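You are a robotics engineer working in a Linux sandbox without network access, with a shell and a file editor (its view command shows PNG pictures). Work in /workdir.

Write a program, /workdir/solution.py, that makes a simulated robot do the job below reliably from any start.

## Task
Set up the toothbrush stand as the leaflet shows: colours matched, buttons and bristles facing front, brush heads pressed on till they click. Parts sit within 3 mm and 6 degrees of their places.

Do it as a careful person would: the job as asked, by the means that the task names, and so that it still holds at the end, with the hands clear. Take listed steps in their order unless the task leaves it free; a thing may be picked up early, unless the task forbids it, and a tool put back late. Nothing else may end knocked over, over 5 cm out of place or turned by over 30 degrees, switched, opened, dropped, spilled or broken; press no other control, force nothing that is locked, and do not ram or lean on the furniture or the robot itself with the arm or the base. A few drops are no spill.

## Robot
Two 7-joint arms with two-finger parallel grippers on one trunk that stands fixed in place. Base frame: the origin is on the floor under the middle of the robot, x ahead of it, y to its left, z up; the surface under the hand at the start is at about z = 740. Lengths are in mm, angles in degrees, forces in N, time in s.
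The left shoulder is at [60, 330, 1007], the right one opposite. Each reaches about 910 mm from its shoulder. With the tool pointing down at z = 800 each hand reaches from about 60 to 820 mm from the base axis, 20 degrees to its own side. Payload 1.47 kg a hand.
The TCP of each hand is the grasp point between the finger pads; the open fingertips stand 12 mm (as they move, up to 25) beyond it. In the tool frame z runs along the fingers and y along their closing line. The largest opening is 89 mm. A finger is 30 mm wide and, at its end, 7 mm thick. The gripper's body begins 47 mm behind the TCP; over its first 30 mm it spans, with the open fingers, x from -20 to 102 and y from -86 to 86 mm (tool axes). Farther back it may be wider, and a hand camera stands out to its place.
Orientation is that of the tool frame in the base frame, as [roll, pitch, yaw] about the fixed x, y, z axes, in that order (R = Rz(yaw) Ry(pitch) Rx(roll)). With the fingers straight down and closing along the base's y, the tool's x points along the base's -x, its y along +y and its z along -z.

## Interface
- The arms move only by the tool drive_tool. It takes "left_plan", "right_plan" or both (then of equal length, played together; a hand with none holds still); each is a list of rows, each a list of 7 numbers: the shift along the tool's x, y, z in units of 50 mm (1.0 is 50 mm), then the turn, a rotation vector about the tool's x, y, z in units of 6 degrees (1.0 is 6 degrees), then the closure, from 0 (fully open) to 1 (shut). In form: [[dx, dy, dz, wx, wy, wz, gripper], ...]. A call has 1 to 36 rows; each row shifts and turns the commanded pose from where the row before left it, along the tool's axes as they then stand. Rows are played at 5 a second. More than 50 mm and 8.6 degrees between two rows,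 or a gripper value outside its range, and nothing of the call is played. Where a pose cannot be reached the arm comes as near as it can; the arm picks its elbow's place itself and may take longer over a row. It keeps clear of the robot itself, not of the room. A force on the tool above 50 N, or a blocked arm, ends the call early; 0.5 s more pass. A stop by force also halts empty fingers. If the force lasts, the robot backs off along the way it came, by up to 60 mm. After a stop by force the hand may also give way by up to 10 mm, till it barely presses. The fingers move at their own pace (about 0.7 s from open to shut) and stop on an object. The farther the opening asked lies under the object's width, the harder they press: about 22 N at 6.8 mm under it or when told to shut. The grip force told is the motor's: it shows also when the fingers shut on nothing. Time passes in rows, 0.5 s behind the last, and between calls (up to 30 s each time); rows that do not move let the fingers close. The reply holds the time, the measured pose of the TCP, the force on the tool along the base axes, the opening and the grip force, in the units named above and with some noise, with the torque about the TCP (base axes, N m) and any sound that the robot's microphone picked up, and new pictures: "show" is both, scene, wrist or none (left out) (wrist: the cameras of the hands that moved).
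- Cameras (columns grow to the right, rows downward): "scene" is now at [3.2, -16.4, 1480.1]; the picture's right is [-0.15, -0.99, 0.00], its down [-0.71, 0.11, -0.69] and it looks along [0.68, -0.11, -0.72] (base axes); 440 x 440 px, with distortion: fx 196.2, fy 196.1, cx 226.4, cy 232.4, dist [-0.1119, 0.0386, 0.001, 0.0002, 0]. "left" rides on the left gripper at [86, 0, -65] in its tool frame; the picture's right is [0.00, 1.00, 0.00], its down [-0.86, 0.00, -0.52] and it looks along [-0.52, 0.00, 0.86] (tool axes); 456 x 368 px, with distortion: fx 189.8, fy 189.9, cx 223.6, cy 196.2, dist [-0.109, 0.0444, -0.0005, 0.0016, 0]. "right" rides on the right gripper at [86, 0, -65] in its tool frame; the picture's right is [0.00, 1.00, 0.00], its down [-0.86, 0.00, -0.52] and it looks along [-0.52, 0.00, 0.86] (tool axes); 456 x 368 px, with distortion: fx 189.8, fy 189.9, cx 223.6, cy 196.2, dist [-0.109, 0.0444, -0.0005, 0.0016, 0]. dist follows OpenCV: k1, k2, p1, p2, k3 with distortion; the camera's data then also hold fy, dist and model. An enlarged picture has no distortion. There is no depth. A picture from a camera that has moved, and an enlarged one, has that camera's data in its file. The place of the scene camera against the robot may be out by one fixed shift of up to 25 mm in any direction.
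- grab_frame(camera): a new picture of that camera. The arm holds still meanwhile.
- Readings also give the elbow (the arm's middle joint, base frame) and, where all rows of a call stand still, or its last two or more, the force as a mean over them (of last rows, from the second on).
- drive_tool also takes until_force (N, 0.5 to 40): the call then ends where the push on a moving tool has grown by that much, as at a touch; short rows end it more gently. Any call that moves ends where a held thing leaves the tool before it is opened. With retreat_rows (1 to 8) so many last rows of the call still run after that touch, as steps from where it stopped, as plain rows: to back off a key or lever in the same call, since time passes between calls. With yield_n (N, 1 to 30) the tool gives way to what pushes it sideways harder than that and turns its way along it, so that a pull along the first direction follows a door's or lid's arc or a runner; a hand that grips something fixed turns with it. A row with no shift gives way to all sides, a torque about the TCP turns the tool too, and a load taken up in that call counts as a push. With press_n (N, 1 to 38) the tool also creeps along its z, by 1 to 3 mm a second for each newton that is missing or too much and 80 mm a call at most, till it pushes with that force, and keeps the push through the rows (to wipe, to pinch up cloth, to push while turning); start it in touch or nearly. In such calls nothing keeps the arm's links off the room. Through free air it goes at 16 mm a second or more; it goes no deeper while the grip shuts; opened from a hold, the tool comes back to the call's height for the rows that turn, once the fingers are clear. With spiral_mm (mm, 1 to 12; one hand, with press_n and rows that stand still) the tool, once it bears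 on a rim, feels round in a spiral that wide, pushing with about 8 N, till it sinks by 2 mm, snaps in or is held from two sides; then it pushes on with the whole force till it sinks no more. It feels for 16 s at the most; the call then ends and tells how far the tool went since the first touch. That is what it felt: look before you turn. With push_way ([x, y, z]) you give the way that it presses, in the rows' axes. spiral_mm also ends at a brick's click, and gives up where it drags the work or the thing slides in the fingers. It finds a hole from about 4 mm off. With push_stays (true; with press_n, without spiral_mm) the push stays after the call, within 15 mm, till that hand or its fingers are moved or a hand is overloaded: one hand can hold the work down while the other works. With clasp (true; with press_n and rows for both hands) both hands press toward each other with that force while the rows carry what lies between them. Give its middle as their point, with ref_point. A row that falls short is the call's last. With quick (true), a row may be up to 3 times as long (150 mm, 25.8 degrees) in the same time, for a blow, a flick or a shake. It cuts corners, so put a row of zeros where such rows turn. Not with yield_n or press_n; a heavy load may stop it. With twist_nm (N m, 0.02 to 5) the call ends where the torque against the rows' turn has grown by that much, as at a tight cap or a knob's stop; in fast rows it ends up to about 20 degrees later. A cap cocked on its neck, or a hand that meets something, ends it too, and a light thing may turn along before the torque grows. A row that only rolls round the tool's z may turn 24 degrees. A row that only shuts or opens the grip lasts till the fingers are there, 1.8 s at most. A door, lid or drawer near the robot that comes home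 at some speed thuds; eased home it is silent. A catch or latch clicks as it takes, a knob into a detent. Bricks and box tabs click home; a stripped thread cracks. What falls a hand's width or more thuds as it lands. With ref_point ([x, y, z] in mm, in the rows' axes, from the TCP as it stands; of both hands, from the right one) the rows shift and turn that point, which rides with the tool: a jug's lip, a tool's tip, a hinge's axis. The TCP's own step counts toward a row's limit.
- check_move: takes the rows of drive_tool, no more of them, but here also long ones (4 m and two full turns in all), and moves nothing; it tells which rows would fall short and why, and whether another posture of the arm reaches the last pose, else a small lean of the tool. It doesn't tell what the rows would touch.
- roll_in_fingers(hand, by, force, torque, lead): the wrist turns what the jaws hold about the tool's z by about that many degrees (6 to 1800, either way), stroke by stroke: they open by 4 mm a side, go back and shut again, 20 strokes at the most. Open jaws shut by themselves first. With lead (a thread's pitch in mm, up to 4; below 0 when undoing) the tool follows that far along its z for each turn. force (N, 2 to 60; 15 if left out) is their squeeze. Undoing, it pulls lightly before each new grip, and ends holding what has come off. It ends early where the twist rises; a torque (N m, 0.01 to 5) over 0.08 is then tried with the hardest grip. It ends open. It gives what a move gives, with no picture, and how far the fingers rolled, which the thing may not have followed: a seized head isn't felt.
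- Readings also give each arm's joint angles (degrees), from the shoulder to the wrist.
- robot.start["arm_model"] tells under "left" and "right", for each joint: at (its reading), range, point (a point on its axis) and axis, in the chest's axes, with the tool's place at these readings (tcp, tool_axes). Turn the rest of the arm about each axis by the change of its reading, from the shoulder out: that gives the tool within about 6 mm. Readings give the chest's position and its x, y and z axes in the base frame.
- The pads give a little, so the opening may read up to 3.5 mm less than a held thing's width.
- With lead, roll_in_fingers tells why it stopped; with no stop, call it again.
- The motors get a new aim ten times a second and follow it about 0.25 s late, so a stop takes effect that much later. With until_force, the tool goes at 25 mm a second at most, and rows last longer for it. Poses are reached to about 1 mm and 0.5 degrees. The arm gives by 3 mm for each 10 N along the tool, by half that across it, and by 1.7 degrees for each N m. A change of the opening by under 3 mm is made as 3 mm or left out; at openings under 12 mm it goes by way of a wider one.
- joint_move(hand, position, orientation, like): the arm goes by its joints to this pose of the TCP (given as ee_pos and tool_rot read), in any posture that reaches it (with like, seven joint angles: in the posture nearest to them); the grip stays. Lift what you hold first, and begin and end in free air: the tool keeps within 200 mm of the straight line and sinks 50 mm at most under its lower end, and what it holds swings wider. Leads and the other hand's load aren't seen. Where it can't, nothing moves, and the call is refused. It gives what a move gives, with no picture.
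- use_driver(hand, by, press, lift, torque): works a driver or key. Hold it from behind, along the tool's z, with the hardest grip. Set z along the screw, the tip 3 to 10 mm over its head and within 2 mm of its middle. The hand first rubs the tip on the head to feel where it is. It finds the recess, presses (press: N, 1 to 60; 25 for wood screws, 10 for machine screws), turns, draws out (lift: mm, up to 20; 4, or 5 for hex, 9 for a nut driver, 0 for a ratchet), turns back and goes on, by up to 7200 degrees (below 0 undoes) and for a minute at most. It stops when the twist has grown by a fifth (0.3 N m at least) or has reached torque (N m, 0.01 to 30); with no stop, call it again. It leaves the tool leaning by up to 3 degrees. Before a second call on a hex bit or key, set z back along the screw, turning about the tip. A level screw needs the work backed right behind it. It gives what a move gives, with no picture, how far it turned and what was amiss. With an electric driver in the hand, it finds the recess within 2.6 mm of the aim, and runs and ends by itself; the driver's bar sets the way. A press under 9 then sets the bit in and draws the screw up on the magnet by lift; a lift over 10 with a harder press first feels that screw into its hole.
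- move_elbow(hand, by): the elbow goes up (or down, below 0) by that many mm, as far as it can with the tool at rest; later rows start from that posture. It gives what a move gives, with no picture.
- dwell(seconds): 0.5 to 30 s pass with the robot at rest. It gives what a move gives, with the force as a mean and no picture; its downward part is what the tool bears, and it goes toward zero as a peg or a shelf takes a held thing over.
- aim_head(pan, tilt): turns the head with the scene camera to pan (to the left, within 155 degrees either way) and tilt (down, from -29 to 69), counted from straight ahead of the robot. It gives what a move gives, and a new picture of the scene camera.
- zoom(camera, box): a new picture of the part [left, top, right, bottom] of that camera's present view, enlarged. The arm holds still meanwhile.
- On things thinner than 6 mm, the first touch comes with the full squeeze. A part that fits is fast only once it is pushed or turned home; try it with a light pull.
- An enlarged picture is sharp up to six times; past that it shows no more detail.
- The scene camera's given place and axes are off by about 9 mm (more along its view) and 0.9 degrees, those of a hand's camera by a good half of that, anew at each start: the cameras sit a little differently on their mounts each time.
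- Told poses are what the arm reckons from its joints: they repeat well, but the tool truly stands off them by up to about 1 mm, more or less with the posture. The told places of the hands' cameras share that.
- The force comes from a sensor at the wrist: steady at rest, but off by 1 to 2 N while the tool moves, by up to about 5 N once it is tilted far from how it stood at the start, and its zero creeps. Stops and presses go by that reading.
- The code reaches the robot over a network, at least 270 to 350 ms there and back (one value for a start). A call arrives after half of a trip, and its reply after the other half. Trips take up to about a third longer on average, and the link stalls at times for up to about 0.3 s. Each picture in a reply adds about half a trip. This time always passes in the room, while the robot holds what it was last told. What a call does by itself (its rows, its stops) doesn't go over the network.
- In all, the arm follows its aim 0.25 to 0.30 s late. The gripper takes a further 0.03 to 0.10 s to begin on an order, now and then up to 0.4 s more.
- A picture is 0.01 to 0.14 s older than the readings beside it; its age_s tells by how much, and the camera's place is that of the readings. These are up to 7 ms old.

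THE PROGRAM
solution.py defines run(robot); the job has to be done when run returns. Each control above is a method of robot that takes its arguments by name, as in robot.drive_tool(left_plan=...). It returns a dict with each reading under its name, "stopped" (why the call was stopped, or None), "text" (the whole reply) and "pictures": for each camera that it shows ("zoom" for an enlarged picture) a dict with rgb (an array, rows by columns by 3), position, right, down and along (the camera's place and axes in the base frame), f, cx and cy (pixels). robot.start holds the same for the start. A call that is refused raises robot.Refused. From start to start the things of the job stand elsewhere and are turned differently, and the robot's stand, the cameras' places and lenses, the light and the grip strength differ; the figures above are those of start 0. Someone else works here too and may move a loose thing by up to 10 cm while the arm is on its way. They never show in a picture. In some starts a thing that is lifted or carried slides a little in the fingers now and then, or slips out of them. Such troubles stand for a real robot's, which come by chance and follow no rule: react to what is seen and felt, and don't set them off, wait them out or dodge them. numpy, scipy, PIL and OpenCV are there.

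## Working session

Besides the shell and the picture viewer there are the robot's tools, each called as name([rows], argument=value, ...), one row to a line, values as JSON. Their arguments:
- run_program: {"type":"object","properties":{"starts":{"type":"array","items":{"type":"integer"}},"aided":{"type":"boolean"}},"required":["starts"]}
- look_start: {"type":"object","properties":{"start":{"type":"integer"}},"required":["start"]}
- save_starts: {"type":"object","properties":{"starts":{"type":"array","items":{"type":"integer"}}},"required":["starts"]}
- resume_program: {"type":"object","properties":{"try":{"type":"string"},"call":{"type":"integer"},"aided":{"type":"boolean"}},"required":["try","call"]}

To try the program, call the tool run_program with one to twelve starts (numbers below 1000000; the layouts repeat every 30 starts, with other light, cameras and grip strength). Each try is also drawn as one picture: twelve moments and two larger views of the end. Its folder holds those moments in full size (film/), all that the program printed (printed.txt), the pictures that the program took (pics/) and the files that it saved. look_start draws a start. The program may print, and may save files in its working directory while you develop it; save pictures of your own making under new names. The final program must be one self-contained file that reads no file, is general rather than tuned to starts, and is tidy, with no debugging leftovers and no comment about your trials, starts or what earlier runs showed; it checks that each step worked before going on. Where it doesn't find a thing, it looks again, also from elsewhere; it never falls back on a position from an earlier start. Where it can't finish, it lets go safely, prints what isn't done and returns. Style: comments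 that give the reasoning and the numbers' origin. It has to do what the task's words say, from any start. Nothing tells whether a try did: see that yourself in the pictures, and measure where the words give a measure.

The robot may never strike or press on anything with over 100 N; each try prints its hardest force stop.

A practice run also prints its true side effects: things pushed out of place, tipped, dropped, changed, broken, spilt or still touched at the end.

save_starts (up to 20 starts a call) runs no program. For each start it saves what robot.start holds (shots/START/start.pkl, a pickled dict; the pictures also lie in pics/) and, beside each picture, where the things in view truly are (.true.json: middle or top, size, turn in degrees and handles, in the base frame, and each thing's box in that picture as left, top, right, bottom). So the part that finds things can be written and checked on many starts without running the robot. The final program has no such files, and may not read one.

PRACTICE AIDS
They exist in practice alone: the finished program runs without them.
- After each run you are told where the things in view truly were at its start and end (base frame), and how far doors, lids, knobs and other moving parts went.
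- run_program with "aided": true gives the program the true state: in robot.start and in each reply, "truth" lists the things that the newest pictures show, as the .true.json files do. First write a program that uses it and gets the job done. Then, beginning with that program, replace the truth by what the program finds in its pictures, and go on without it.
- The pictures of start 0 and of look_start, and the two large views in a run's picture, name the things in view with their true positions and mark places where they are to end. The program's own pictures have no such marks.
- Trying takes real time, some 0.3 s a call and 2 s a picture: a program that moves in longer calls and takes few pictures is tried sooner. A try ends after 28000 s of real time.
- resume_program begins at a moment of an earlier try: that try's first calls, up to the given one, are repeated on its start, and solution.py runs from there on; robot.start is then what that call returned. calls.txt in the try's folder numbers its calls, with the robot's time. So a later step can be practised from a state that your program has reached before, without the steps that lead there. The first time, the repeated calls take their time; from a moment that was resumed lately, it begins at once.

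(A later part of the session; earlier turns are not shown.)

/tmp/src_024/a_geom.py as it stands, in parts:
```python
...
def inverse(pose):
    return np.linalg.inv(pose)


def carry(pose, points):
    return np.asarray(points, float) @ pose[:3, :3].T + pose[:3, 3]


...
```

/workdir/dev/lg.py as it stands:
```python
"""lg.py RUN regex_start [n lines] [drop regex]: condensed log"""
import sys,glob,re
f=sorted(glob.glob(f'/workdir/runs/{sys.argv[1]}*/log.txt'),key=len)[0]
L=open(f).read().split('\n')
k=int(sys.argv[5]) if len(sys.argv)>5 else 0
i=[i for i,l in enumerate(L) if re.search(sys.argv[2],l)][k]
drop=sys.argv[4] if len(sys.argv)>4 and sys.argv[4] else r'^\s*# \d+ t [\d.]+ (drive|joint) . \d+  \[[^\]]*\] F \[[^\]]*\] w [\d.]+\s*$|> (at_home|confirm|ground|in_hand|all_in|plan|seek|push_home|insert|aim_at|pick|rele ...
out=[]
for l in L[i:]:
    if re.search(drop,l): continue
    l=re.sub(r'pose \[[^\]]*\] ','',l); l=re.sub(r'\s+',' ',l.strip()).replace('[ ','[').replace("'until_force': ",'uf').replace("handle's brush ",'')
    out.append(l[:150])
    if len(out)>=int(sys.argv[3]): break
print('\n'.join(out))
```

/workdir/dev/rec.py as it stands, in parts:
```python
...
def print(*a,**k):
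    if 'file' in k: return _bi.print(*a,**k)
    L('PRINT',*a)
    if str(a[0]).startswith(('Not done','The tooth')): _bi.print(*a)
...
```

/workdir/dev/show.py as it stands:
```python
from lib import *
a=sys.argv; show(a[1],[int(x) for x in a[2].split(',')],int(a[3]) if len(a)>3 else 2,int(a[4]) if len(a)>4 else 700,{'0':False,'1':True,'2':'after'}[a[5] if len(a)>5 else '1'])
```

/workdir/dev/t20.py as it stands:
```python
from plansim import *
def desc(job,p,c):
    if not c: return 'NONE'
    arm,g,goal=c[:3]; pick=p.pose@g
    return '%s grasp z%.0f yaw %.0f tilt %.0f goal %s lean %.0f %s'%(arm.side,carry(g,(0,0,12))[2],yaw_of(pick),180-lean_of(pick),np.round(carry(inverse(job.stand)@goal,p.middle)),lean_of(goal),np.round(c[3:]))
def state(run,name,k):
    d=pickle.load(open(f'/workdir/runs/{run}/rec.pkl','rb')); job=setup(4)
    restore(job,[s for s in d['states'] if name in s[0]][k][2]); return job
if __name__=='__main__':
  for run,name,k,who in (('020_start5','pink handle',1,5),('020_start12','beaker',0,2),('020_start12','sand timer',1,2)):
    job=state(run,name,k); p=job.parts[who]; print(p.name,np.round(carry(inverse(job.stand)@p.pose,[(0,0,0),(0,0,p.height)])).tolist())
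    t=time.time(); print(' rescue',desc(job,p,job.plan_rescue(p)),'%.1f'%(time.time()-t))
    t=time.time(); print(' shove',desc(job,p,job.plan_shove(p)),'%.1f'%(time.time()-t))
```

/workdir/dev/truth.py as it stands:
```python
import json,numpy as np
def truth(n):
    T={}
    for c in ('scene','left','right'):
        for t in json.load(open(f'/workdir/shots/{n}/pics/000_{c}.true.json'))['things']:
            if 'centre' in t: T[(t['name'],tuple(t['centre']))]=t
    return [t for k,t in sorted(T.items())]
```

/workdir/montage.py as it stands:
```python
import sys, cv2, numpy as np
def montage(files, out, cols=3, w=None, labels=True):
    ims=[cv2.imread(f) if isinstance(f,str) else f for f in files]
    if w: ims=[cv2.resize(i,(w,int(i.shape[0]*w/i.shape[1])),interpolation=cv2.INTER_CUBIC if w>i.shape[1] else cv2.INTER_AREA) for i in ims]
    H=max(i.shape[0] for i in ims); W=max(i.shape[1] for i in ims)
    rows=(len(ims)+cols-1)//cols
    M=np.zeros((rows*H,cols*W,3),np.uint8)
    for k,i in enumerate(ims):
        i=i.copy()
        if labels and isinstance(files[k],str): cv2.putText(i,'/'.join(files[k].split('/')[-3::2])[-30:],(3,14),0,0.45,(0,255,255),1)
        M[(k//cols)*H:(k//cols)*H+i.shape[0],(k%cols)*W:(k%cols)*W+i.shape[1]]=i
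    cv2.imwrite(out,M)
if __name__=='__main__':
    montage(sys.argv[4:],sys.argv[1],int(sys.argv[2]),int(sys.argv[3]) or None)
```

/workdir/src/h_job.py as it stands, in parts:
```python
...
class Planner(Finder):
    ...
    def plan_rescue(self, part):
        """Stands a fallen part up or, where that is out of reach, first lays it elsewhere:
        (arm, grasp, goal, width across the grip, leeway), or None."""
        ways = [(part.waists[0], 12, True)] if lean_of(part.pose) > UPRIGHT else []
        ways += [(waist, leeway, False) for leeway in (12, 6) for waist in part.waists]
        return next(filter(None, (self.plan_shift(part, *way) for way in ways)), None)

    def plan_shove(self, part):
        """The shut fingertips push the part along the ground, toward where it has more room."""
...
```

```bash
cd /workdir/dev; n=$(grep -n "hardest at" ../runs/027_start73/log.txt | head -1 | cut -d: -f1); sed -n "$((n+12)),$((n+100))p" ../runs/027_start73/log.txt | sed 's/pose \[[^]]*\] //; s/  */ /g; s/stops so far.*//' | grep -v "> at_home\|> confirm" | cut -c1-150 | head -70; sed -n 600,610p ../runs/027_start73/calls.txt | cut -c1-300; python3 show.py 027_start73 134,135 2 700 1
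```

```text
 # 612 t 1185.1 drive l 8 [576.9 40.4 965. ] F [-0.2 0. -1. ] w 30.4 
 view 136 call 613
 fit [ 0.33 0.05 0.28 -0.02 0.07 7.51] 0.85
 < confirm True yaw 8.3 f0.85 mine-true [ 0.57 -0.87 -0.23] dyaw -0.7 tilt 0 
 < at_home False off seat [ 0.33 0.05 0.28 -0.02 0.07 8.25] | off home [ 0.33 0.05 0.28 -0.02 0.07 8.25] 
 < at_home False off seat [ 0.33 0.05 0.28 -0.02 0.07 8.25] | off home [ 0.33 0.05 0.28 -0.02 0.07 8.25] 
> review sand timer
 > check sand timer
 # 615 t 1188.6 drive l 8 [584.5 -8.8 927.5] F [-0.1 -0.1 -0.9] w 30.4 
 view 137 call 616
 fit [ 0.65 0.46 0.49 -0.13 0.18 -0. ] 0.99
 < confirm True yaw 44.9 f0.99 mine-true [ 0.37 -1. 0.48] dyaw -32.1 tilt 0 
 < at_home True off seat [ 0.14 0.78 0.49 -0.19 0.12 44.86] | off home [ 0.14 0.78 0.49 -0.19 0.12 44.86] 
 < at_home True off seat [ 0.14 0.78 0.49 -0.19 0.12 44.86] | off home [ 0.14 0.78 0.49 -0.19 0.12 44.86] 
> review beaker
 > check beaker
 # 618 t 1191.4 drive l 5 [587.6 -88.8 935.1] F [ 0.1 -0.1 -0.8] w 30.4 
 view 138 call 619
 fit [ 0.93 0.18 0.11 -0. 0.04 0. ] 0.67
 < confirm True yaw 15.1 f0.67 mine-true [ 0.14 -0.52 -0.38] dyaw -2.9 tilt 0 
 < at_home True off seat [ 0.86 0.41 0.11 -0.01 0.04 15.06] | off home [ 0.86 0.41 0.11 -0.01 0.04 15.06] 
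 < at_home True off seat [ 0.86 0.41 0.11 -0.01 0.04 15.06] | off home [ 0.86 0.41 0.11 -0.01 0.04 15.06] 
> review green handle
 > check green handle
 # 621 t 1195.6 drive l 8 [ 462.4 -108.8 978.5] F [ 0.1 -0.2 -1. ] w 30.4 
 view 139 call 622
 fit [ 0.05 -0.13 0. -0.06 0.01 0.08] 0.90
 < confirm True yaw 0.3 f0.90 mine-true [-0.11 -1.03 0.01] dyaw -0.7 tilt 0 
 fit [ 0.05 -0.13 -0. -0.06 0.01 0.01] 0.90
 < confirm True yaw 0.3 f0.90 mine-true [-0.11 -1.03 0. ] dyaw -0.7 tilt 0 
 < at_home True off seat [ 0.05 -0.13 -0. -0.06 0.01 0.27] | off home [ 0.05 -0.13 -0. -0.06 0.01 0.27] 
 < at_home True off seat [ 0.28 -0.57 -0.61 -0.08 0. 1.94] | off home [ 0.36 -0.56 -0.61 -0.14 0.01 2.21] 
> review pink handle
> review blue handle
 > check blue handle
 # 624 t 1198.7 drive l 6 [462.2 36.8 977.9] F [-0.1 -0.3 -1. ] w 30.4 
 view 140 call 625
 fit [ 0. 0.27 -0.29 0.01 0. 0.29] 0.88
 < confirm True yaw 0.5 f0.88 mine-true [-0.27 -0.74 -0.29] dyaw 0.5 tilt 0 
 fit [ 0. 0.27 -0.29 0.01 0. 0.03] 0.88
 < confirm True yaw 0.6 f0.88 mine-true [-0.27 -0.73 -0.29] dyaw 0.6 tilt 0 
 < at_home True off seat [ 0. 0.27 -0.29 0.01 0. 0.54] | off home [ 0. 0.27 -0.29 0.01 0. 0.54] 
 < at_home True off seat [-0.1 -0.64 -0.32 -0.12 0.07 0.4 ] | off home [-0.09 -0.4 -0.61 -0.1 0.07 0.94] 
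> review green name ring
> review pink name ring
> review blue name ring
> review green handle's brush head
> review pink handle's brush head
> review blue handle's brush head
> review green hood
 > check green hood
 # 627 t 1201.9 drive l 7 [ 533.9 -108.2 1056.1] F [-0.3 0. -0.8] w 30.4 
 view 141 call 628
 fit [ 0.52 0.76 0.31 -0.02 -0.01 -0.29] 0.98
 < confirm True yaw 1.5 f0.98 mine-true [ 0.33 -0.79 -0.5 ] dyaw -0.5 tilt 0 
 < at_home True off seat [ 0.52 0.76 0.31 0.12 -0.03 -0.7 ] | off home [ 0.86 0.19 -0.3 -0.02 -0.01 1.51] 
 < at_home True off seat [ 0.52 0.76 0.31 0.12 -0.03 -0.7 ] | off home [ 0.86 0.19 -0.3 -0.02 -0.01 1.51] 
> review pink hood
> review blue hood
 > check blue hood
 # 630 t 1204.8 drive l 6 [ 532.5 35.8 1055.1] F [ 0.1 -0.2 -1. ] w 30.4 
 view 142 call 631
 fit [ 0.51 0.1 0.69 -0.01 -0.01 0.09] 0.98
 < confirm True yaw 0.7 f0.98 mine-true [ 0.86 -1.24 -0.12] dyaw -0.3 tilt 1 
 < at_home True off seat [ 0.51 0.1 0.69 0.1 -0.08 -0.32] | off home [ 0.49 -0.26 0.09 -0. -0.01 0.62] 
 < at_home True off seat [ 0.51 0.1 0.69 0.1 -0.08 -0.32] | off home [ 0.49 -0.26 0.09 -0. -0.01 0.62] 
600 1162.2 s drive_tool
601 1163.6 s drive_tool
602 1163.9 s zoom
603 1165.0 s check_move
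604 1172.3 s drive_tool
605 1172.7 s zoom
606 1173.7 s check_move
607 1177.6 s drive_tool
608 1178.0 s check_move
609 1181.8 s drive_tool
610 1182.1 s zoom
```

View /workdir/tmp/t.png

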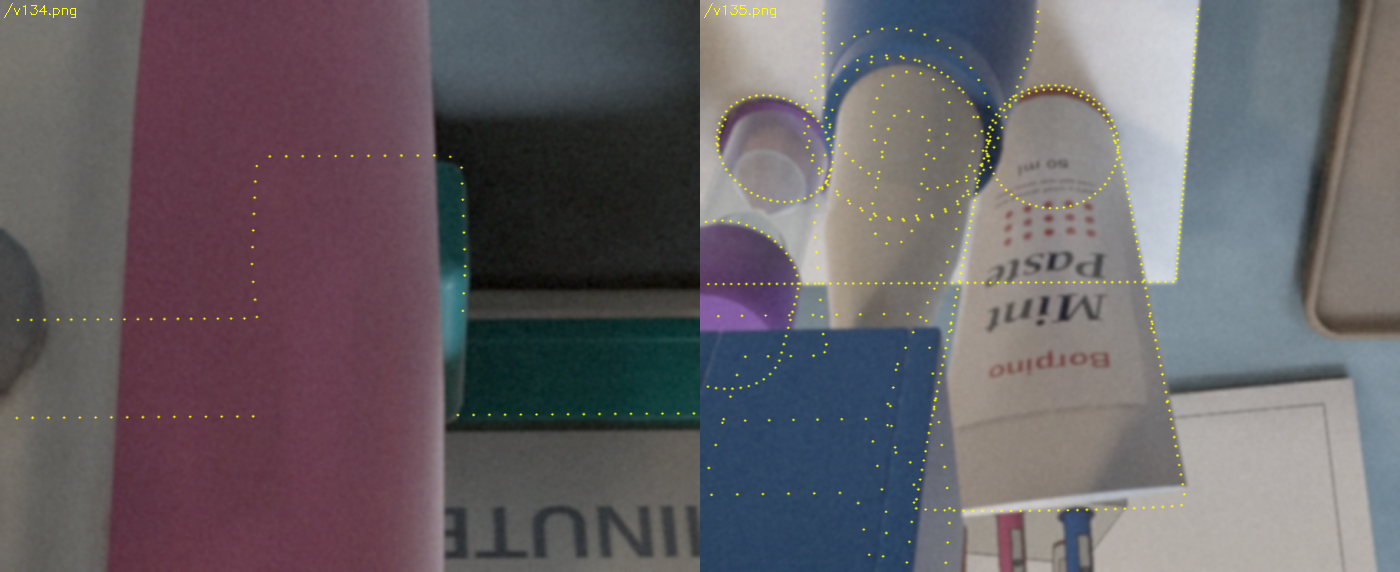

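```bash
cd /workdir/dev; python3 lg.py 027_start73 'DEV DROP pink handle' 150 '^\s*# \d+ t [\d.]+ (drive|joint) . \d+  \[[^\]]*\] F \[[^\]]*\] w [\d.]+\s*$|> (at_home|confirm|ground|in_hand|all_in|plan|seek|push_home|insert|aim_at|pick|release|approach|recover)|< (ground|all_in|approach True|plan|pick|aim_at|push_home True)|^\s*view|^\s*fit|straighten' | cut -c1-130
```

```text
DEV DROP pink handle row 4 of 21
PRINT pink handle: the held thing left the tool
> find pink handle
> survey 20.00 149.89 0
< confirm True yaw -24.3 f0.86 mine-true [-0.16 -0.79 -0.6 ] dyaw 0.7 tilt 0
< confirm True yaw -0.0 f0.75 mine-true [0.38 -1.28 -0.69] dyaw -0.0 tilt 0
< confirm True yaw -0.0 f0.87 mine-true [0.36 -1. 0.08] dyaw -0.0 tilt 0
< confirm True yaw -3.0 f0.72 mine-true [0.65 -1.39 1.01] dyaw -3.0 tilt 0
< confirm True yaw -1.0 f0.89 mine-true [0.74 -0.94 0.71] dyaw -1.0 tilt 0
< confirm True yaw -2.0 f0.88 mine-true [0.61 -1.06 0.85] dyaw -2.0 tilt 0
< confirm True yaw 78.6 f0.90 mine-true [0.48 -1.31 0.57] dyaw -0.4 tilt 0
< seek None yaw 14.6 f0.00 mine-true [-41.82 36.06 123.51] dyaw -123.4 tilt 99
< seek None yaw -68.6 f0.68 mine-true [0.54 -1.45 0.97] dyaw 153.4 tilt 99 cpu 1.1
> close_look pink handle
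< seek None yaw -68.6 f0.00 mine-true [0.54 -1.45 0.97] dyaw 153.4 tilt 99
< seek None yaw -68.6 f0.00 mine-true [0.54 -1.45 0.97] dyaw 153.4 tilt 99 cpu 1.1
< seek None yaw -68.6 f0.00 mine-true [0.54 -1.45 0.97] dyaw 153.4 tilt 99 cpu 5.8
< close_look RAISED Setback('it is no longer where it was')
PRINT pink handle: it is no longer where it was
> find pink handle
> survey 20.00 182.76 0
< confirm True yaw -22.9 f0.81 mine-true [-0.1 -0.83 -0.69] dyaw 2.1 tilt 0
< confirm True yaw -0.0 f0.79 mine-true [0.61 -1.53 -0.17] dyaw -0.0 tilt 0
< confirm True yaw -0.0 f0.88 mine-true [0.49 -1.34 0.66] dyaw -0.0 tilt 0
< confirm True yaw -4.5 f0.76 mine-true [0.76 -1.33 1.18] dyaw -4.5 tilt 0
< confirm True yaw -0.5 f0.85 mine-true [0.7 -1.22 1.16] dyaw -0.5 tilt 0
< confirm True yaw -1.1 f0.80 mine-true [0.9 -1.33 1.33] dyaw -1.1 tilt 0
< confirm True yaw 77.9 f0.82 mine-true [0.61 -1.52 0.66] dyaw -1.1 tilt 0
< seek None yaw -68.6 f0.00 mine-true [0.54 -1.45 0.97] dyaw 153.4 tilt 99
< seek None yaw -68.5 f0.66 mine-true [0.42 -1.16 0.65] dyaw 153.5 tilt 99
> close_look pink handle
< seek None yaw -68.5 f0.00 mine-true [0.42 -1.16 0.65] dyaw 153.5 tilt 99
< seek None yaw -68.5 f0.00 mine-true [0.42 -1.16 0.65] dyaw 153.5 tilt 99 cpu 1.6
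< seek None yaw -68.5 f0.00 mine-true [0.42 -1.16 0.65] dyaw 153.5 tilt 99 cpu 8.1
< close_look RAISED Setback('it is no longer where it was')
PRINT pink handle: it is no longer where it was
> find pink handle
> survey 20.00 183.08 0
< confirm True yaw -24.3 f0.85 mine-true [-0.04 -0.77 -0.81] dyaw 0.7 tilt 0
< confirm True yaw -0.0 f0.77 mine-true [0.43 -1.31 -0.27] dyaw -0.0 tilt 0
< confirm True yaw -0.0 f0.88 mine-true [0.35 -1.11 0.18] dyaw -0.0 tilt 0
< confirm True yaw -3.4 f0.77 mine-true [0.86 -1.22 1.13] dyaw -3.4 tilt 0
< confirm True yaw 0.1 f0.85 mine-true [0.8 -1.06 0.95] dyaw 0.1 tilt 0
< confirm True yaw -0.3 f0.80 mine-true [0.88 -1.26 0.86] dyaw -0.3 tilt 0
< confirm True yaw 77.1 f0.83 mine-true [0.58 -1.21 0.3 ] dyaw -1.9 tilt 0
< seek None yaw -68.5 f0.00 mine-true [0.42 -1.16 0.65] dyaw 153.5 tilt 99
< seek None yaw -68.2 f0.65 mine-true [0.61 -1.17 1.14] dyaw 153.8 tilt 99
> close_look pink handle
< seek None yaw -68.2 f0.00 mine-true [0.61 -1.17 1.14] dyaw 153.8 tilt 99
< seek None yaw -68.2 f0.00 mine-true [0.61 -1.17 1.14] dyaw 153.8 tilt 99 cpu 1.4
< seek None yaw -68.2 f0.00 mine-true [0.61 -1.17 1.14] dyaw 153.8 tilt 99 cpu 8.0
< close_look RAISED Setback('it is no longer where it was')
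PRINT pink handle: it is no longer where it was
> find pink handle
> survey 20.00 183.04 0
< confirm True yaw -23.8 f0.87 mine-true [-0.05 -1.14 -0.37] dyaw 1.2 tilt 0
< confirm True yaw 0.0 f0.78 mine-true [0.5 -1.54 -0.26] dyaw 0.0 tilt 0
< confirm True yaw -0.0 f0.88 mine-true [0.49 -1.36 0.55] dyaw -0.0 tilt 0
< confirm True yaw -1.9 f0.77 mine-true [0.99 -1.51 1.39] dyaw -1.9 tilt 0
< confirm True yaw 0.6 f0.86 mine-true [0.98 -1.23 1.44] dyaw 0.6 tilt 0
< confirm True yaw -0.5 f0.78 mine-true [0.96 -1.49 1.45] dyaw -0.5 tilt 0
< confirm True yaw 77.5 f0.83 mine-true [0.8 -1.65 0.74] dyaw -1.5 tilt 0
< seek None yaw -68.2 f0.00 mine-true [0.61 -1.17 1.14] dyaw 153.8 tilt 99
< seek None yaw -68.2 f0.65 mine-true [0.48 -1.18 1.44] dyaw 153.8 tilt 99
> close_look pink handle
< seek None yaw -68.2 f0.00 mine-true [0.48 -1.18 1.44] dyaw 153.8 tilt 99
< seek None yaw -68.2 f0.00 mine-true [0.48 -1.18 1.44] dyaw 153.8 tilt 99 cpu 1.7
< seek None yaw -68.2 f0.00 mine-true [0.48 -1.18 1.44] dyaw 153.8 tilt 99 cpu 7.5
< close_look RAISED Setback('it is no longer where it was')
PRINT pink handle: it is no longer where it was
> find pink handle
> survey 20.00 183.05 0
< confirm True yaw -23.8 f0.87 mine-true [-0.23 -1.23 -0.1 ] dyaw 1.2 tilt 0
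< confirm True yaw 0.0 f0.79 mine-true [0.66 -1.59 -0.04] dyaw 0.0 tilt 0
< confirm True yaw -0.0 f0.89 mine-true [0.63 -1.29 0.8 ] dyaw -0.0 tilt 0
< confirm True yaw -2.7 f0.78 mine-true [0.88 -1.54 1.72] dyaw -2.7 tilt 0
< confirm True yaw 0.9 f0.89 mine-true [0.74 -1.08 1.43] dyaw 0.9 tilt 0
< confirm True yaw -1.0 f0.83 mine-true [0.93 -1.34 1.73] dyaw -1.0 tilt 0
< confirm True yaw 77.0 f0.87 mine-true [0.68 -1.46 0.87] dyaw -2.0 tilt 0
< seek None yaw -68.2 f0.00 mine-true [0.48 -1.18 1.44] dyaw 153.8 tilt 99
< seek None yaw -68.0 f0.64 mine-true [0.26 -0.96 1.73] dyaw 154.0 tilt 99 cpu 1.0
> close_look pink handle
< seek None yaw -68.0 f0.00 mine-true [0.26 -0.96 1.73] dyaw 154.0 tilt 99 cpu 1.1
< seek None yaw -68.0 f0.00 mine-true [0.26 -0.96 1.73] dyaw 154.0 tilt 99 cpu 1.8
< seek None yaw -68.0 f0.00 mine-true [0.26 -0.96 1.73] dyaw 154.0 tilt 99 cpu 9.5
< close_look RAISED Setback('it is no longer where it was')
PRINT pink handle: it is no longer where it was
> find pink handle
> survey 20.00 183.26 0
< confirm True yaw -23.2 f0.83 mine-true [-0.09 -0.86 -0.4 ] dyaw 1.8 tilt 0
< confirm True yaw 0.0 f0.80 mine-true [0.56 -1.5 -0.31] dyaw 0.0 tilt 0
< confirm True yaw -0.0 f0.88 mine-true [0.49 -1.27 0.47] dyaw -0.0 tilt 0
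< confirm True yaw -2.6 f0.79 mine-true [0.95 -1.37 1.12] dyaw -2.6 tilt 0
< confirm True yaw 0.8 f0.83 mine-true [0.67 -1. 1.15] dyaw 0.8 tilt 0
< confirm True yaw -0.9 f0.82 mine-true [0.94 -1.26 1.37] dyaw -0.9 tilt 0
< confirm True yaw 77.7 f0.84 mine-true [0.72 -1.58 0.77] dyaw -1.3 tilt 0
< seek None yaw -68.0 f0.00 mine-true [0.26 -0.96 1.73] dyaw 154.0 tilt 99
< seek None yaw -68.3 f0.66 mine-true [0.46 -1.19 0.83] dyaw 153.7 tilt 99
> close_look pink handle
< seek None yaw -68.3 f0.00 mine-true [0.46 -1.19 0.83] dyaw 153.7 tilt 99
< seek None yaw -68.3 f0.00 mine-true [0.46 -1.19 0.83] dyaw 153.7 tilt 99 cpu 1.8
< seek None yaw -68.3 f0.00 mine-true [0.46 -1.19 0.83] dyaw 153.7 tilt 99 cpu 9.6
< close_look RAISED Setback('it is no longer where it was')
PRINT pink handle: it is no longer where it was
> find pink handle
> survey 20.00 183.06 0
< confirm True yaw -23.2 f0.86 mine-true [0.06 -0.78 -0.3 ] dyaw 1.8 tilt 0
< confirm True yaw 0.0 f0.79 mine-true [0.67 -1.26 -0.55] dyaw 0.0 tilt 0
< confirm True yaw -0.0 f0.89 mine-true [0.65 -1.22 0.59] dyaw -0.0 tilt 0
< confirm True yaw -1.5 f0.77 mine-true [1.01 -1.05 0.89] dyaw -1.5 tilt 0
< confirm True yaw 0.4 f0.82 mine-true [0.9 -0.84 1.19] dyaw 0.4 tilt 0
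< confirm True yaw -1.2 f0.79 mine-true [0.98 -1.07 1.24] dyaw -1.2 tilt 0
< confirm True yaw 77.6 f0.84 mine-true [0.77 -1.24 0.65] dyaw -1.4 tilt 0
< seek None yaw -68.3 f0.00 mine-true [0.46 -1.19 0.83] dyaw 153.7 tilt 99
< seek None yaw -68.1 f0.68 mine-true [0.53 -0.79 1.04] dyaw 153.9 tilt 99 cpu 1.2
> close_look pink handle
< seek None yaw -68.1 f0.00 mine-true [0.53 -0.79 1.04] dyaw 153.9 tilt 99
< seek None yaw -68.2 f0.62 mine-true [0.82 -1.45 1.29] dyaw 153.8 tilt 99 cpu 1.9
< seek None yaw -68.2 f0.62 mine-true [0.82 -1.45 1.29] dyaw 153.8 tilt 99 cpu 8.8
< confirm True yaw -68.1 f0.61 mine-true [0.83 -1.48 1.3 ] dyaw 153.9 tilt 99
< close_look None cpu 12.1
> rescue pink handle
< confirm True yaw -68.4 f0.62 mine-true [0.98 -1.54 0.54] dyaw 153.6 tilt 99
# 382 t 762.9 drive l 12 {uf4} [621.8 120.7 778.8] F [0.5 -0.2 -0.7] w 38.1
> set_down left
< in_hand True held [-31.95 0.06 1.51 -94.41 3.61 -149.47] mine-true [-0.06 -1.38 0.31] dyaw 153.2 tilt 99
# 387 t 783.0 drive l 4 {uf4} [418.4 0.9 788.9] F [0. -0.2 -1.4] w 25.9
# 388 t 786.1 drive l 25 {uf2.5} [419.5 1.4 779.4] F [0.4 -0.1 -0.5] w 25.9 stopped in row 11
< confirm True yaw -126.5 f0.67 mine-true [-2.16 -4.29 0.03] dyaw -179.5 tilt 90
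< set_down None cpu 10.0
< rescue None cpu 10.5
> rescue pink handle
< confirm True yaw -126.9 f0.68 mine-true [-0.41 -2.58 1.11] dyaw -179.9 tilt 90
# 399 t 805.0 drive r 12 {uf4} [396.8 -26.8 768.7] F [0.1 -0.3 0.7] w 38.1 stopped in row 12
> set_down right
< in_hand True held [46.22 -0.01 52.05 3.36 -127.38 -1.67] mine-true [0.5 1.37 3.21] dyaw -107.8 tilt 6
# 404 t 815.6 drive r 4 {uf4} [421.8 -21. 817.1] F [0. -0.4 -0.6] w 25.9
# 405 t 817.7 drive r 36 {uf2.5} [422. -21.3 812.4] F [-0.2 -0.2 0.6] w 25.9 stopped in row 6
< confirm False yaw -99.8 f0.00 mine-true [2.34 7.72 0. ] dyaw -107.8 tilt 0
< release RAISED Setback('it did not stay')
< set_down RAISED Setback('it did not stay')
< rescue RAISED Setback('it did not stay')
PRINT pink handle: it did not stay
< install False cpu 105.1
> install blue handle
< at_home False off seat [89.5 218. -19.28 0.03 -0.03 -23.27] | off home [89.5 218. -19.28 0.03 -0.03 -23.27]
< confirm True yaw -23.7 f0.90 mine-true [0.66 -1.74 0.89] dyaw 1.3 tilt 0
# 419 t 839.4 drive l 19 {uf4} [614.6 255.2 859.9] F [0. -0.1 -0.8] w 39.2
< in_hand True held [0.58 -0.58 116.52 -179.7 -0.19 0.47] mine-true [0.09 -1.58 0.33] dyaw 2.0 tilt 1
# 427 t 855.0 drive l 23 {uf4.0} [525.1 37.1 879.6] F [0.2 0.1 -0.8] w 25.9 stopped in row 23
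```

```bash
cd /workdir/dev; grep -n "close_look pink handle" -A14 ../runs/027_start73/log.txt | grep "view " | head -3; grep -n "did not stay" -B22 ../runs/027_start73/log.txt | grep "view " | head; cat ../src/d_vision.py
```

```text
535-    view 54 call 246
538-    view 55 call 250
540-    view 56 call 253
921-      view 97 call 403
929-        view 98 call 408
1615-      view 154 call 680
1623-        view 155 call 685

# ---------------------------------------------------------------- vision

# Each colour's hue, the half width of its hues, and the saturations between which it comes
# to count, once the stand is rendered white. The table's saturation stays under 0.2. The
# trays' is about 0.4, at a hue that the beaker shares.
COLOURS = {"pink": (332, 28, 0.16, 0.26), "blue": (221, 14, 0.2, 0.32), "green": (126, 27, 0.17, 0.28),
           "teal": (176, 15, 0.2, 0.32), "purple": (284, 26, 0.15, 0.28), "orange": (21, 8, 0.38, 0.68),
           "red": (6, 12, 0.35, 0.5), "tray": (26, 10, 0.16, 0.26)}


def sample(image, pixels):
    pixels = np.asarray(pixels, np.float32)
    flat = pixels.reshape(-1, 1, 2)
    # cv2.remap takes under 32768 rows at a time.
    out = [cv2.remap(image, flat[k:k + 30000], None, cv2.INTER_LINEAR, borderMode=cv2.BORDER_REPLICATE)
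           for k in range(0, len(flat), 30000)]
    return np.concatenate(out).reshape(pixels.shape[:-1] + image.shape[2:])


def screened(eye, points, things):
    """Whether any of the (pieces, pose) things lies between an eye and the points."""
    out = np.zeros(len(points), bool)
    for pieces, pose in things:
        local = inverse(pose)
        start = carry(local, eye)
        rays = carry(local, points) - start
        for piece in pieces:
            out |= piece.entry(start, rays) < 0.995
    return out


class View:
    """A picture of a hand's camera, with the place it was taken from."""

    def __init__(self, picture, arm):
        self.arm, self.tool = arm, arm.tool.copy()
        self.fingers = hand_pieces(round(arm.opening))[:5]           # with their links and the palm
        self.f, self.centre = picture["f"], np.array([picture["cx"], picture["cy"]])
        u, _, vt = np.linalg.svd(np.array([picture[k] for k in ("right", "down", "along")]).T)
        self.told = shift(*picture["position"])
        self.told[:3, :3] = u @ vt
        self.told = arm.bias @ self.told
        self.rgb = cv2.GaussianBlur((picture["rgb"] / arm.white / 255).astype(np.float32), (0, 0), 0.8)
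        self.size = np.array(self.rgb.shape[1::-1])
        self.tone = np.log(self.rgb + 0.1)       # so that edges count alike in light and shade
        self.hsv = cv2.cvtColor(self.rgb, cv2.COLOR_RGB2HSV)
        self.maps = {}

    @property
    def camera(self):
        return self.told @ self.arm.mount

    def likeness(self, colour):
        """For each pixel, from 0 to 1, how much it looks like the colour."""
        if colour not in self.maps:
            hue, saturation, value = np.moveaxis(self.hsv, 2, 0)
            if colour == "any":
                like = np.full_like(hue, 0.5)
            elif colour in ("pale", "white"):        # white plastic, in light or shade
                like = ramp(saturation, 0.5, 0.35) * ramp(value, 0.1, 0.2)
            elif colour == "dark":
                like = ramp(value, 0.45, 0.3)
            elif colour == "bright":     # lit white: much more blue light than table or tray
                blue = self.rgb[..., 2]
                like = self.likeness("pale") * ramp(blue / np.median(blue), 1.1, 1.5)
            elif colour == "near red":   # within 14 mm of red, at the distance of a survey
                like = cv2.dilate(self.likeness("red"), np.ones((int(28 * self.f / 330),) * 2))
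            else:
                middle, spread, faint, full = COLOURS[colour]
                like = ramp(np.abs(wrap(hue - middle)), spread + 8, spread) * ramp(saturation, faint, full)
                like *= ramp(value, 0.05, 0.1)
            self.maps[colour] = like.astype(np.float32)
        return self.maps[colour]

    def pixels(self, points, pose=None):
        """Where points appear; pose takes them to the camera, by default from the base."""
        seen = carry(inverse(self.camera) if pose is None else pose, points)
        return seen[..., :2] / np.maximum(seen[..., 2:], 1) * self.f + self.centre

    def shows(self, pixels, border=3):
        return ((pixels > border) & (pixels < self.size - 1 - border)).all(-1)

    def hidden(self, points, others):
        return screened(self.camera[:3, 3], points, [(self.fingers, self.tool), *others])

    def contrast(self, pixels, step, colours):
        """How well an outline at these pixels parts its colours from what is a step beyond."""
        inner, outer = pixels - step, pixels + step
        strength = norm(sample(self.tone, inner) - sample(self.tone, outer))
        return strength / (strength + 0.15) * self.colour_fit(inner, outer, colours)

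    def colour_fit(self, inner, outer, colours):
        out = np.zeros(inner.shape[:-1])
        for colour in set(colours):
            like, own = self.likeness(colour), colours == colour
            if colour == "pale":         # the table is pale too, but darker
                same = ramp((sample(self.tone, inner[own]) - sample(self.tone, outer[own]))[..., 2], 0.1, 0)
            else:
                same = sample(like, outer[own])
            out[own] = (0.1 + 0.9 * sample(like, inner[own])) * (1 - 0.6 * same)
        return out


class Outline:
    """The points of a shape that make its visible edges in a view, with the edges' outward
    normals in the picture, their colours and the pixels per mm there."""

    def __init__(self, pieces, pose, view, others=(), pitch=1.5):
        local = inverse(view.camera) @ pose
        points, normals, colours = [np.zeros((0, 3))], [np.zeros((0, 2))], []
        for piece in pieces:
            if not piece.colour or carry(local, piece.points)[:, 2].min() < 10:
                continue
            flat = view.pixels(piece.points, local).astype(np.float32)
            loop = cv2.convexHull(flat, returnPoints=False)[:, 0]
            loop = np.append(loop, loop[0])
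            sides = np.diff(flat[loop], axis=0)
            run = np.append(0, np.cumsum(norm(sides)))
            gap = max(3.0, pitch * view.f / carry(local, piece.middle)[2])
            at = np.arange(gap / 2, run[-1], gap)
            side = sides[np.searchsorted(run, at) - 1]
            points.append(np.stack([np.interp(at, run, axis) for axis in piece.points[loop].T], 1))
            normals.append(side[:, ::-1] * [1, -1] / norm(side)[:, None])
            colours += [piece.colour] * len(at)
        points, normals, colours = np.vstack(points), np.vstack(normals), np.array(colours, object)

        # An edge shows unless, just outside it, the shape is nearer or has the same colour.
        depth = carry(local, points)[:, 2]
        eye = inverse(local)[:3, 3]
        rays = points + 0.4 * normals @ local[:2, :3] - eye
        entries = np.array([piece.entry(eye, rays) for piece in pieces])
        beyond = np.array([piece.colour for piece in pieces], object)[entries.argmin(0)]
        first = entries.min(0)
        keep = np.isinf(first) | ((first > 1 - 1.0 / depth) & (beyond != colours))
        self.whole = keep.sum()
        keep &= view.shows(view.pixels(points, local))
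        keep &= ~view.hidden(carry(pose, points + 0.8 * normals @ local[:2, :3]), others)
        self.points, self.normals, self.colours = points[keep], normals[keep], colours[keep]
        self.scale = view.f / depth[keep]
        self.local, self.view = local, view

    def edges(self, reach):
        """The four likeliest edges within reach of each point: offsets in mm and scores."""
        view, count = self.view, len(self.points)
        span = np.ceil(min(reach * self.scale.max(), 60) + 3)
        steps = np.arange(-span, span + 0.1, 0.5)
        pixels = view.pixels(self.points, self.local)[:, None]
        normals = self.normals[:, None]
        line = pixels + steps[:, None] * normals
        tangent = normals[..., ::-1] * [1, -1]
        # Edges lie where the light itself, not its logarithm, changes fastest.
        profile = sum(sample(view.rgb, line + k * tangent) for k in (-1.5, 0, 1.5)) / 3
        slope = norm(gaussian_filter1d(profile, 1.6, axis=1, order=1, mode="nearest"))
        before, here, after = slope[:, :-2], slope[:, 1:-1], slope[:, 2:]
        peaks = (here > before) & (here >= after) & view.shows(line[:, 1:-1], 1)
        score = peaks * view.contrast(line[:, 1:-1], 2.5 * normals, self.colours)
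        score *= here / (here + 0.004)
        offset = steps[1:-1] + 0.25 * (before - after) / np.minimum(before - 2 * here + after, -1e-9)
        best = np.arange(count)[:, None], np.argsort(-score, axis=1)[:, :4]
        return np.where(peaks, offset, 0)[best] / self.scale[:, None], score[best]


def adjust(pieces, views, place, spreads, reach, others=(), pitch=1.5, worth=15):
    """Finds the parameters for which the shape's outline lies on the pictures' edges.
    place(parameters, view) is the shape's pose as that view's camera has it; the spreads
    say how far each parameter may be from zero. Edges first attract from `reach` mm away,
    then from ever nearer. Neighbouring points err alike, so a view counts as only `worth`
    of them. Also returns the share of the outline that has found an edge."""
    spreads = np.array(spreads, float)
    values = np.zeros(len(spreads))
    found = 0.0
    for pull in np.geomspace(reach, 0.35, max(2, int(np.log2(reach / 0.35) + 1.5))):
        slopes, offsets, scores, blurs, whole = [], [], [], [], 0
        for view in views:
            outline = Outline(pieces, place(values, view), view, others, pitch)
            whole += outline.whole
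            if len(outline.points) < 4:
                continue
            to_camera = inverse(view.camera)
            start = view.pixels(outline.points, outline.local)
            moved = [view.pixels(outline.points, to_camera @ place(values + 0.01 * unit, view)) - start
                     for unit in np.eye(len(values))]
            slopes.append((np.array(moved) * outline.normals).sum(-1).T / 0.01 / outline.scale[:, None])
            offset, score = outline.edges(2.5 * pull)
            offsets.append(offset)
            scores.append(score)
            blurs.append(0.6 / outline.scale)
        if not slopes:
            return values, 0.0
        slope, offset, score, blur = map(np.concatenate, (slopes, offsets, scores, blurs))
        change = np.zeros(len(values))
        width = np.hypot(pull, blur)
        for _ in range(6):
            share = score * np.exp(-0.5 * ((offset - (slope @ change)[:, None]) / width[:, None]) ** 2)
            total = share.sum(1)
            target = (share * offset).sum(1) / (total + 1e-9)
            weight = total / (total + 0.1) / width ** 2 * min(1, worth * len(slopes) / len(slope))
            change = np.linalg.solve((slope.T * weight) @ slope + np.diag(spreads ** -2.0),
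                                     (slope.T * weight) @ target - values / spreads ** 2)
        values = values + change
        near = np.abs(offset - (slope @ change)[:, None]) < 1.5 * width[:, None]
        found = ramp((score * near).max(1), 0.06, 0.2).sum() / max(len(score), 0.25 * whole, 15)
    return values, found


def fit(pieces, pose, views, spreads, reach, others=(), about=None):
    """The pose near a guess that fits the views, and how well. The spreads are along and
    about the axes of the frame `about`, by default level ones through the shape's origin."""
    about = shift(*pose[:3, 3]) if about is None else about
    rest = inverse(about) @ pose
    values, found = adjust(pieces, views, lambda six, _: about @ nudge(six) @ rest, spreads, reach, others)
    return about @ nudge(values) @ rest, found


def match(pieces, pose, offsets, views, slack, others=()):
    """How well the outline fits the views, to within `slack` mm, at each offset from a pose."""
    total, count, whole = np.zeros(len(offsets)), 0, 0
    for view in views:
        outline = Outline(pieces, pose, view, others, pitch=2 * slack)
        whole += outline.whole
        if len(outline.points):
            pixels = view.pixels(carry(pose, outline.points)[:, None] + offsets)
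            step = (outline.normals * np.maximum(slack * outline.scale, 1.5)[:, None])[:, None]
            total += (view.contrast(pixels, step, outline.colours) * view.shows(pixels)).sum(0)
            count += len(pixels)
    return total / max(count, 0.4 * whole, 1)


def level_grid(xs, ys, pitch):
    xs, ys = (np.arange(low, high + pitch / 2, pitch) for low, high in (xs, ys))
    return np.stack(np.meshgrid(xs, ys, [0.0]), -1).reshape(-1, 3)


def showing(colour, points, views, others):
    """Whether points have a colour in at least half of the views that see them."""
    votes = np.array([view.shows(pixels) & (sample(view.likeness(colour), pixels) > 0.3)
                      for view in views for pixels in [view.pixels(points)]])
    some = np.flatnonzero(votes.any(0))
    seen = np.array([view.shows(view.pixels(points[some])) & ~view.hidden(points[some], others) for view in views])
    return some[(votes[:, some] & seen).sum(0) >= np.maximum(seen.sum(0) / 2, 1)]


def search(pieces, keys, rests, places, views, others=(), slack=2.0):
    """Candidate poses of a shape, best first. Each resting pose is tried at each of the
    level places where its key points, (colour, point) pairs, show their colours."""
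    results, by_height = [], {}
    for rest in rests:
        x, y, z = carry(rest, keys[0][1])
        if round(z) not in by_height:
            by_height[round(z)] = places[showing(keys[0][0], places + z * UP, views, others)]
        left = by_height[round(z)] - [x, y, 0]
        for colour, point in keys[1:]:
            if len(left):
                left = left[showing(colour, left + carry(rest, point), views, others)]
        # The outline hardly changes within a cell, so it is worked out once for each.
        cells, index = np.unique(np.round(left / 50), axis=0, return_inverse=True)
        for k in range(len(cells)):
            group = left[index.ravel() == k]
            middle = group.mean(0)
            scores = match(pieces, shift(*middle) @ rest, group - middle, views, slack, others)
            results.append((scores.max(), shift(*group[scores.argmax()]) @ rest))
    return [pose for _, pose in sorted(results, key=lambda result: -result[0])]
```

```bash
cd /workdir/dev; python3 show.py 027_start73 54,55,56,97,98,154 3 520 1; sed -n 1,80p lib.py
```

```text
import glob,sys,pickle,time
sys.path.insert(0,'/workdir'); sys.path.insert(0,'/workdir/dev')
for _p in sorted(glob.glob('/workdir/src/*.py')): exec(compile(open(_p).read(),_p,'exec'))
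from montage import montage
from truth import truth
np.set_printoptions(suppress=True,precision=2,linewidth=200)
class FakeArm:
    def __init__(s,side): s.side=side; s.load=None; s.mount=np.eye(4); s.bias=np.eye(4); s.centring=np.eye(4); s.offset=np.zeros(3); s.white=np.array([1.08,1,.92])
    read=Arm.read
def old_views(run,arms):
    out=[]
    for s in pickle.load(open(f'/workdir/runs/{run}_start4/shots.pkl','rb')):
        a=arms[s['hand']]; a.read(s['r']); v=View(s['pic'],a); v.tag=s['tag']; out.append(v)
    return out
def draw(view,items,others=(),k=2,text=''):
    im=cv2.resize((np.clip(view.rgb,0,1)**.75*255).astype(np.uint8)[...,::-1].copy(),None,fx=k,fy=k,interpolation=cv2.INTER_CUBIC)
    for pieces,pose in items:
        o=Outline(pieces,pose,view,others)
        for p in view.pixels(o.points,o.local): cv2.circle(im,tuple(np.round(((p+.5)*k-.5)*16).astype(int)),16,(0,255,255),-1,cv2.LINE_AA,4)
    cv2.putText(im,text,(3,18),0,.6,(255,255,0),2)
    return im
def six(p): return np.r_[p[:3,3],rotation_of(p)]
class FakeRobot:
    Refused=KeyError
    def __init__(s,n=4): s.start=pickle.load(open(f'/workdir/shots/{n}/start.pkl','rb'))
def load(run,final_mount=True):
    d=pickle.load(open(sorted(glob.glob(f'/workdir/runs/{run}*/rec.pkl')+glob.glob(f'/workdir/runs/{run}/rec.pkl'),key=len)[0],'rb'))
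    sc=Scene(FakeRobot()) if 'Job' not in globals() else Job(FakeRobot())
    arms={a.side:a for a in sc.arms}; V=[]
    for h in arms: arms[h].mount=d['mounts'][h]
    sc.stand=d['stand']
    for h,a in arms.items():
        if 'white' in d['views'][0]: continue
        a.white=np.ones(3); ws=[]
        for r in [r for r in d['views'][1:18] if r['side']==h][:5]:
            a.tool=r['tool']; a.bias=d['views'][17]['state']['arms'][int(h=='left')][1]; a.opening=r['opening']
            v=View({**r['pic'],'rgb':cv2.imdecode(r['pic']['rgb'],1)},a)
            w=np.median(sample(v.rgb,v.pixels(carry(d['views'][17]['state']['stand'],PLAIN_SPOTS))),0); ws.append(w/w.mean())
        a.white=np.mean(ws,0) if ws else np.array([1.08,1,.92])
    for r in d['views']:
        a=arms[r['side']]; a.white=r.get('white',a.white)
        if 'white' not in r: r['tool']=placed_at(r['tool'],r['tool'][:3,3]+carry(r['bias'],r['pic']['position'])-carry(r['tool']@inverse(r['state']['arms'][int(r['side']=='left')][7]) if len(r['state']['arms'][0])>7 else r['tool'],CAMERA_PLACE))
        a=arms[r['side']]; a.tool=r['tool']; a.bias=r.get('bias',np.eye(4)); a.opening=r['opening']; a.load=r['state']['arms'][int(r['side']=='left')][2] is not None
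        v=View({**r['pic'],'rgb':cv2.imdecode(r['pic']['rgb'],1)},a); v.n=len(V); V.append(v)
    return sc,V,d
def restore(sc,st):
    sc.stand=st['stand']
    for p,s in zip(sc.parts,st['parts']): p.pose,p.sure,p.faced,p.done,p.upset,p.found,p.latched=(*s,1.0,False)[:7]
    for a,s in zip(sc.arms,st['arms']):
        a.mount,a.bias,l,a.held,a.tool,a.aim,a.opening=s[:7]; a.load=None if l is None else sc.parts[l]
def show(run,ns,cols=2,width=700,overlay=True,out='tmp/t.png'):
    sc,V,d=load(run); ims=[]
    for n in ns:
        v=V[n]; st=d['views'][n]['state']
        nxt=d['views'][n+1]['state'] if n+1<len(V) else d['final']
        restore(sc,nxt if overlay=='after' else st)
        for a in sc.arms: a.mount=d['mounts'][a.side]
        items=[(p.pieces,p.pose) for p in sc.placed()]+[(sc.top,sc.stand)]
        if v.arm.load: items.append((v.arm.load.pieces,v.tool@v.arm.held))
        im=draw(v,items if overlay else [],[([STAND_BODY],sc.stand)],k=2,text=''); f=f'/tmp/v{n}.png'; cv2.imwrite(f,im); ims.append(f)
    import subprocess; subprocess.run(['python3','/workdir/montage.py','/workdir/'+out,str(cols),str(width)]+ims)
```

View /workdir/tmp/t.png

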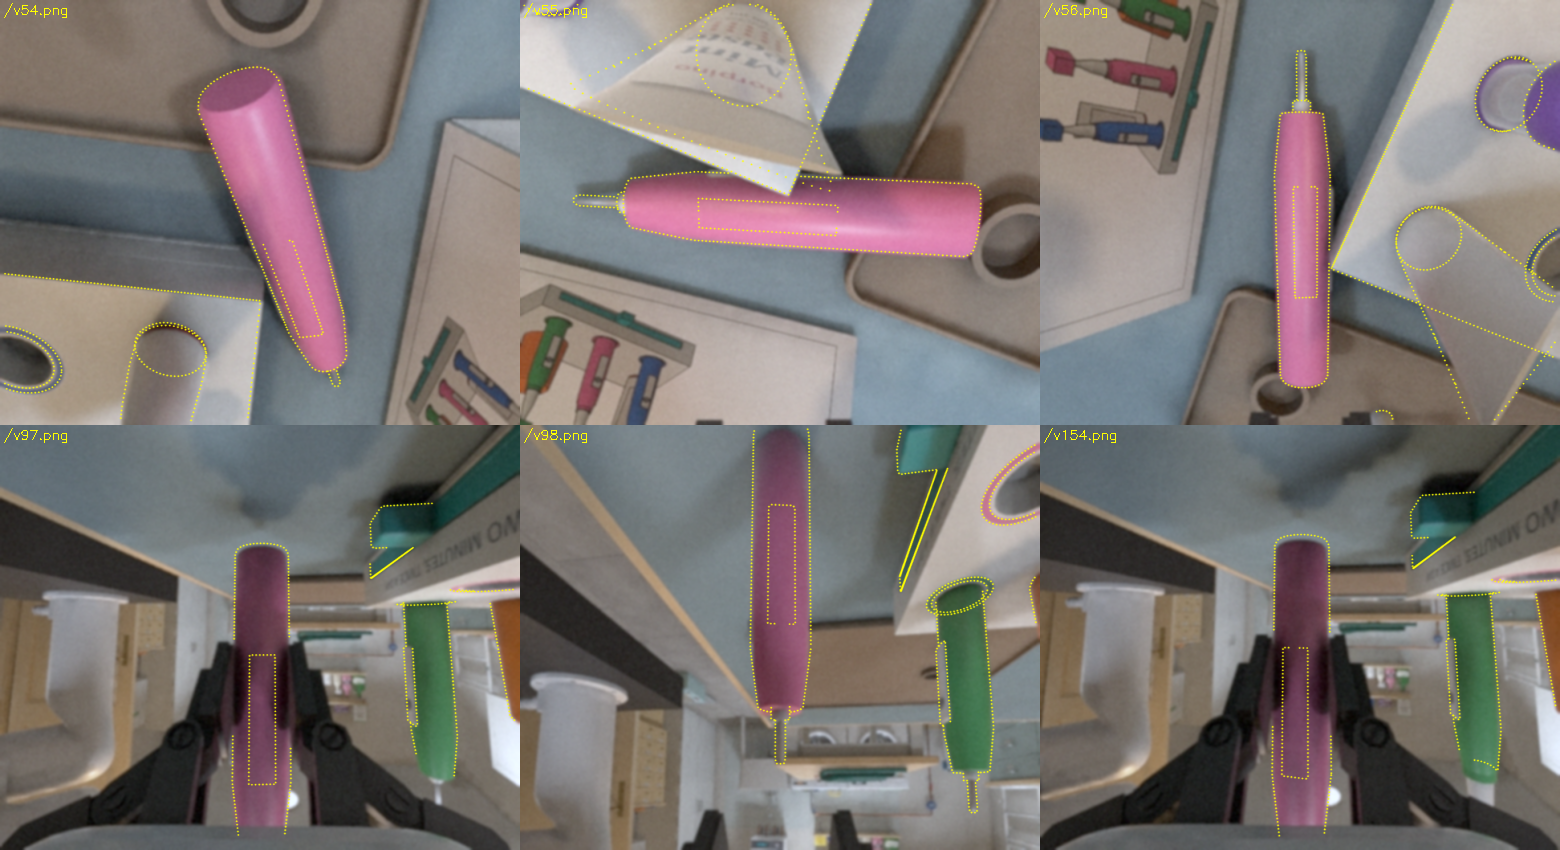

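```bash
cd /workdir/dev; export OMP_NUM_THREADS=1; python3 show.py 027_start73 190,193,197 3 520 1; cat > t34.py <<'E'
from t20 import *
job=state('027_start73','rescue pink hood',2); p=job.parts[14]
print(np.round(carry(inverse(job.stand)@p.pose,[(0,0,0),(0,0,p.height)])).tolist(), job.stand[:3,3])
t=time.time(); print(' rescue',desc(job,p,job.plan_rescue(p)),'%.1f'%(time.time()-t))
t=time.time(); print(' shove',desc(job,p,job.plan_shove(p)),'%.1f'%(time.time()-t))
E
python3 t34.py
```

```text
Traceback (most recent call last):
  File "/workdir/dev/t34.py", line 2, in <module>
    job=state('027_start73','rescue pink hood',2); p=job.parts[14]
  File "/workdir/dev/t20.py", line 8, in state
    restore(job,[s for s in d['states'] if name in s[0]][k][2]); return job
                ~~~~~~~~~~~~~~~~~~~~~~~~~~~~~~~~~~~~~~~~^^^
IndexError: list index out of range
```

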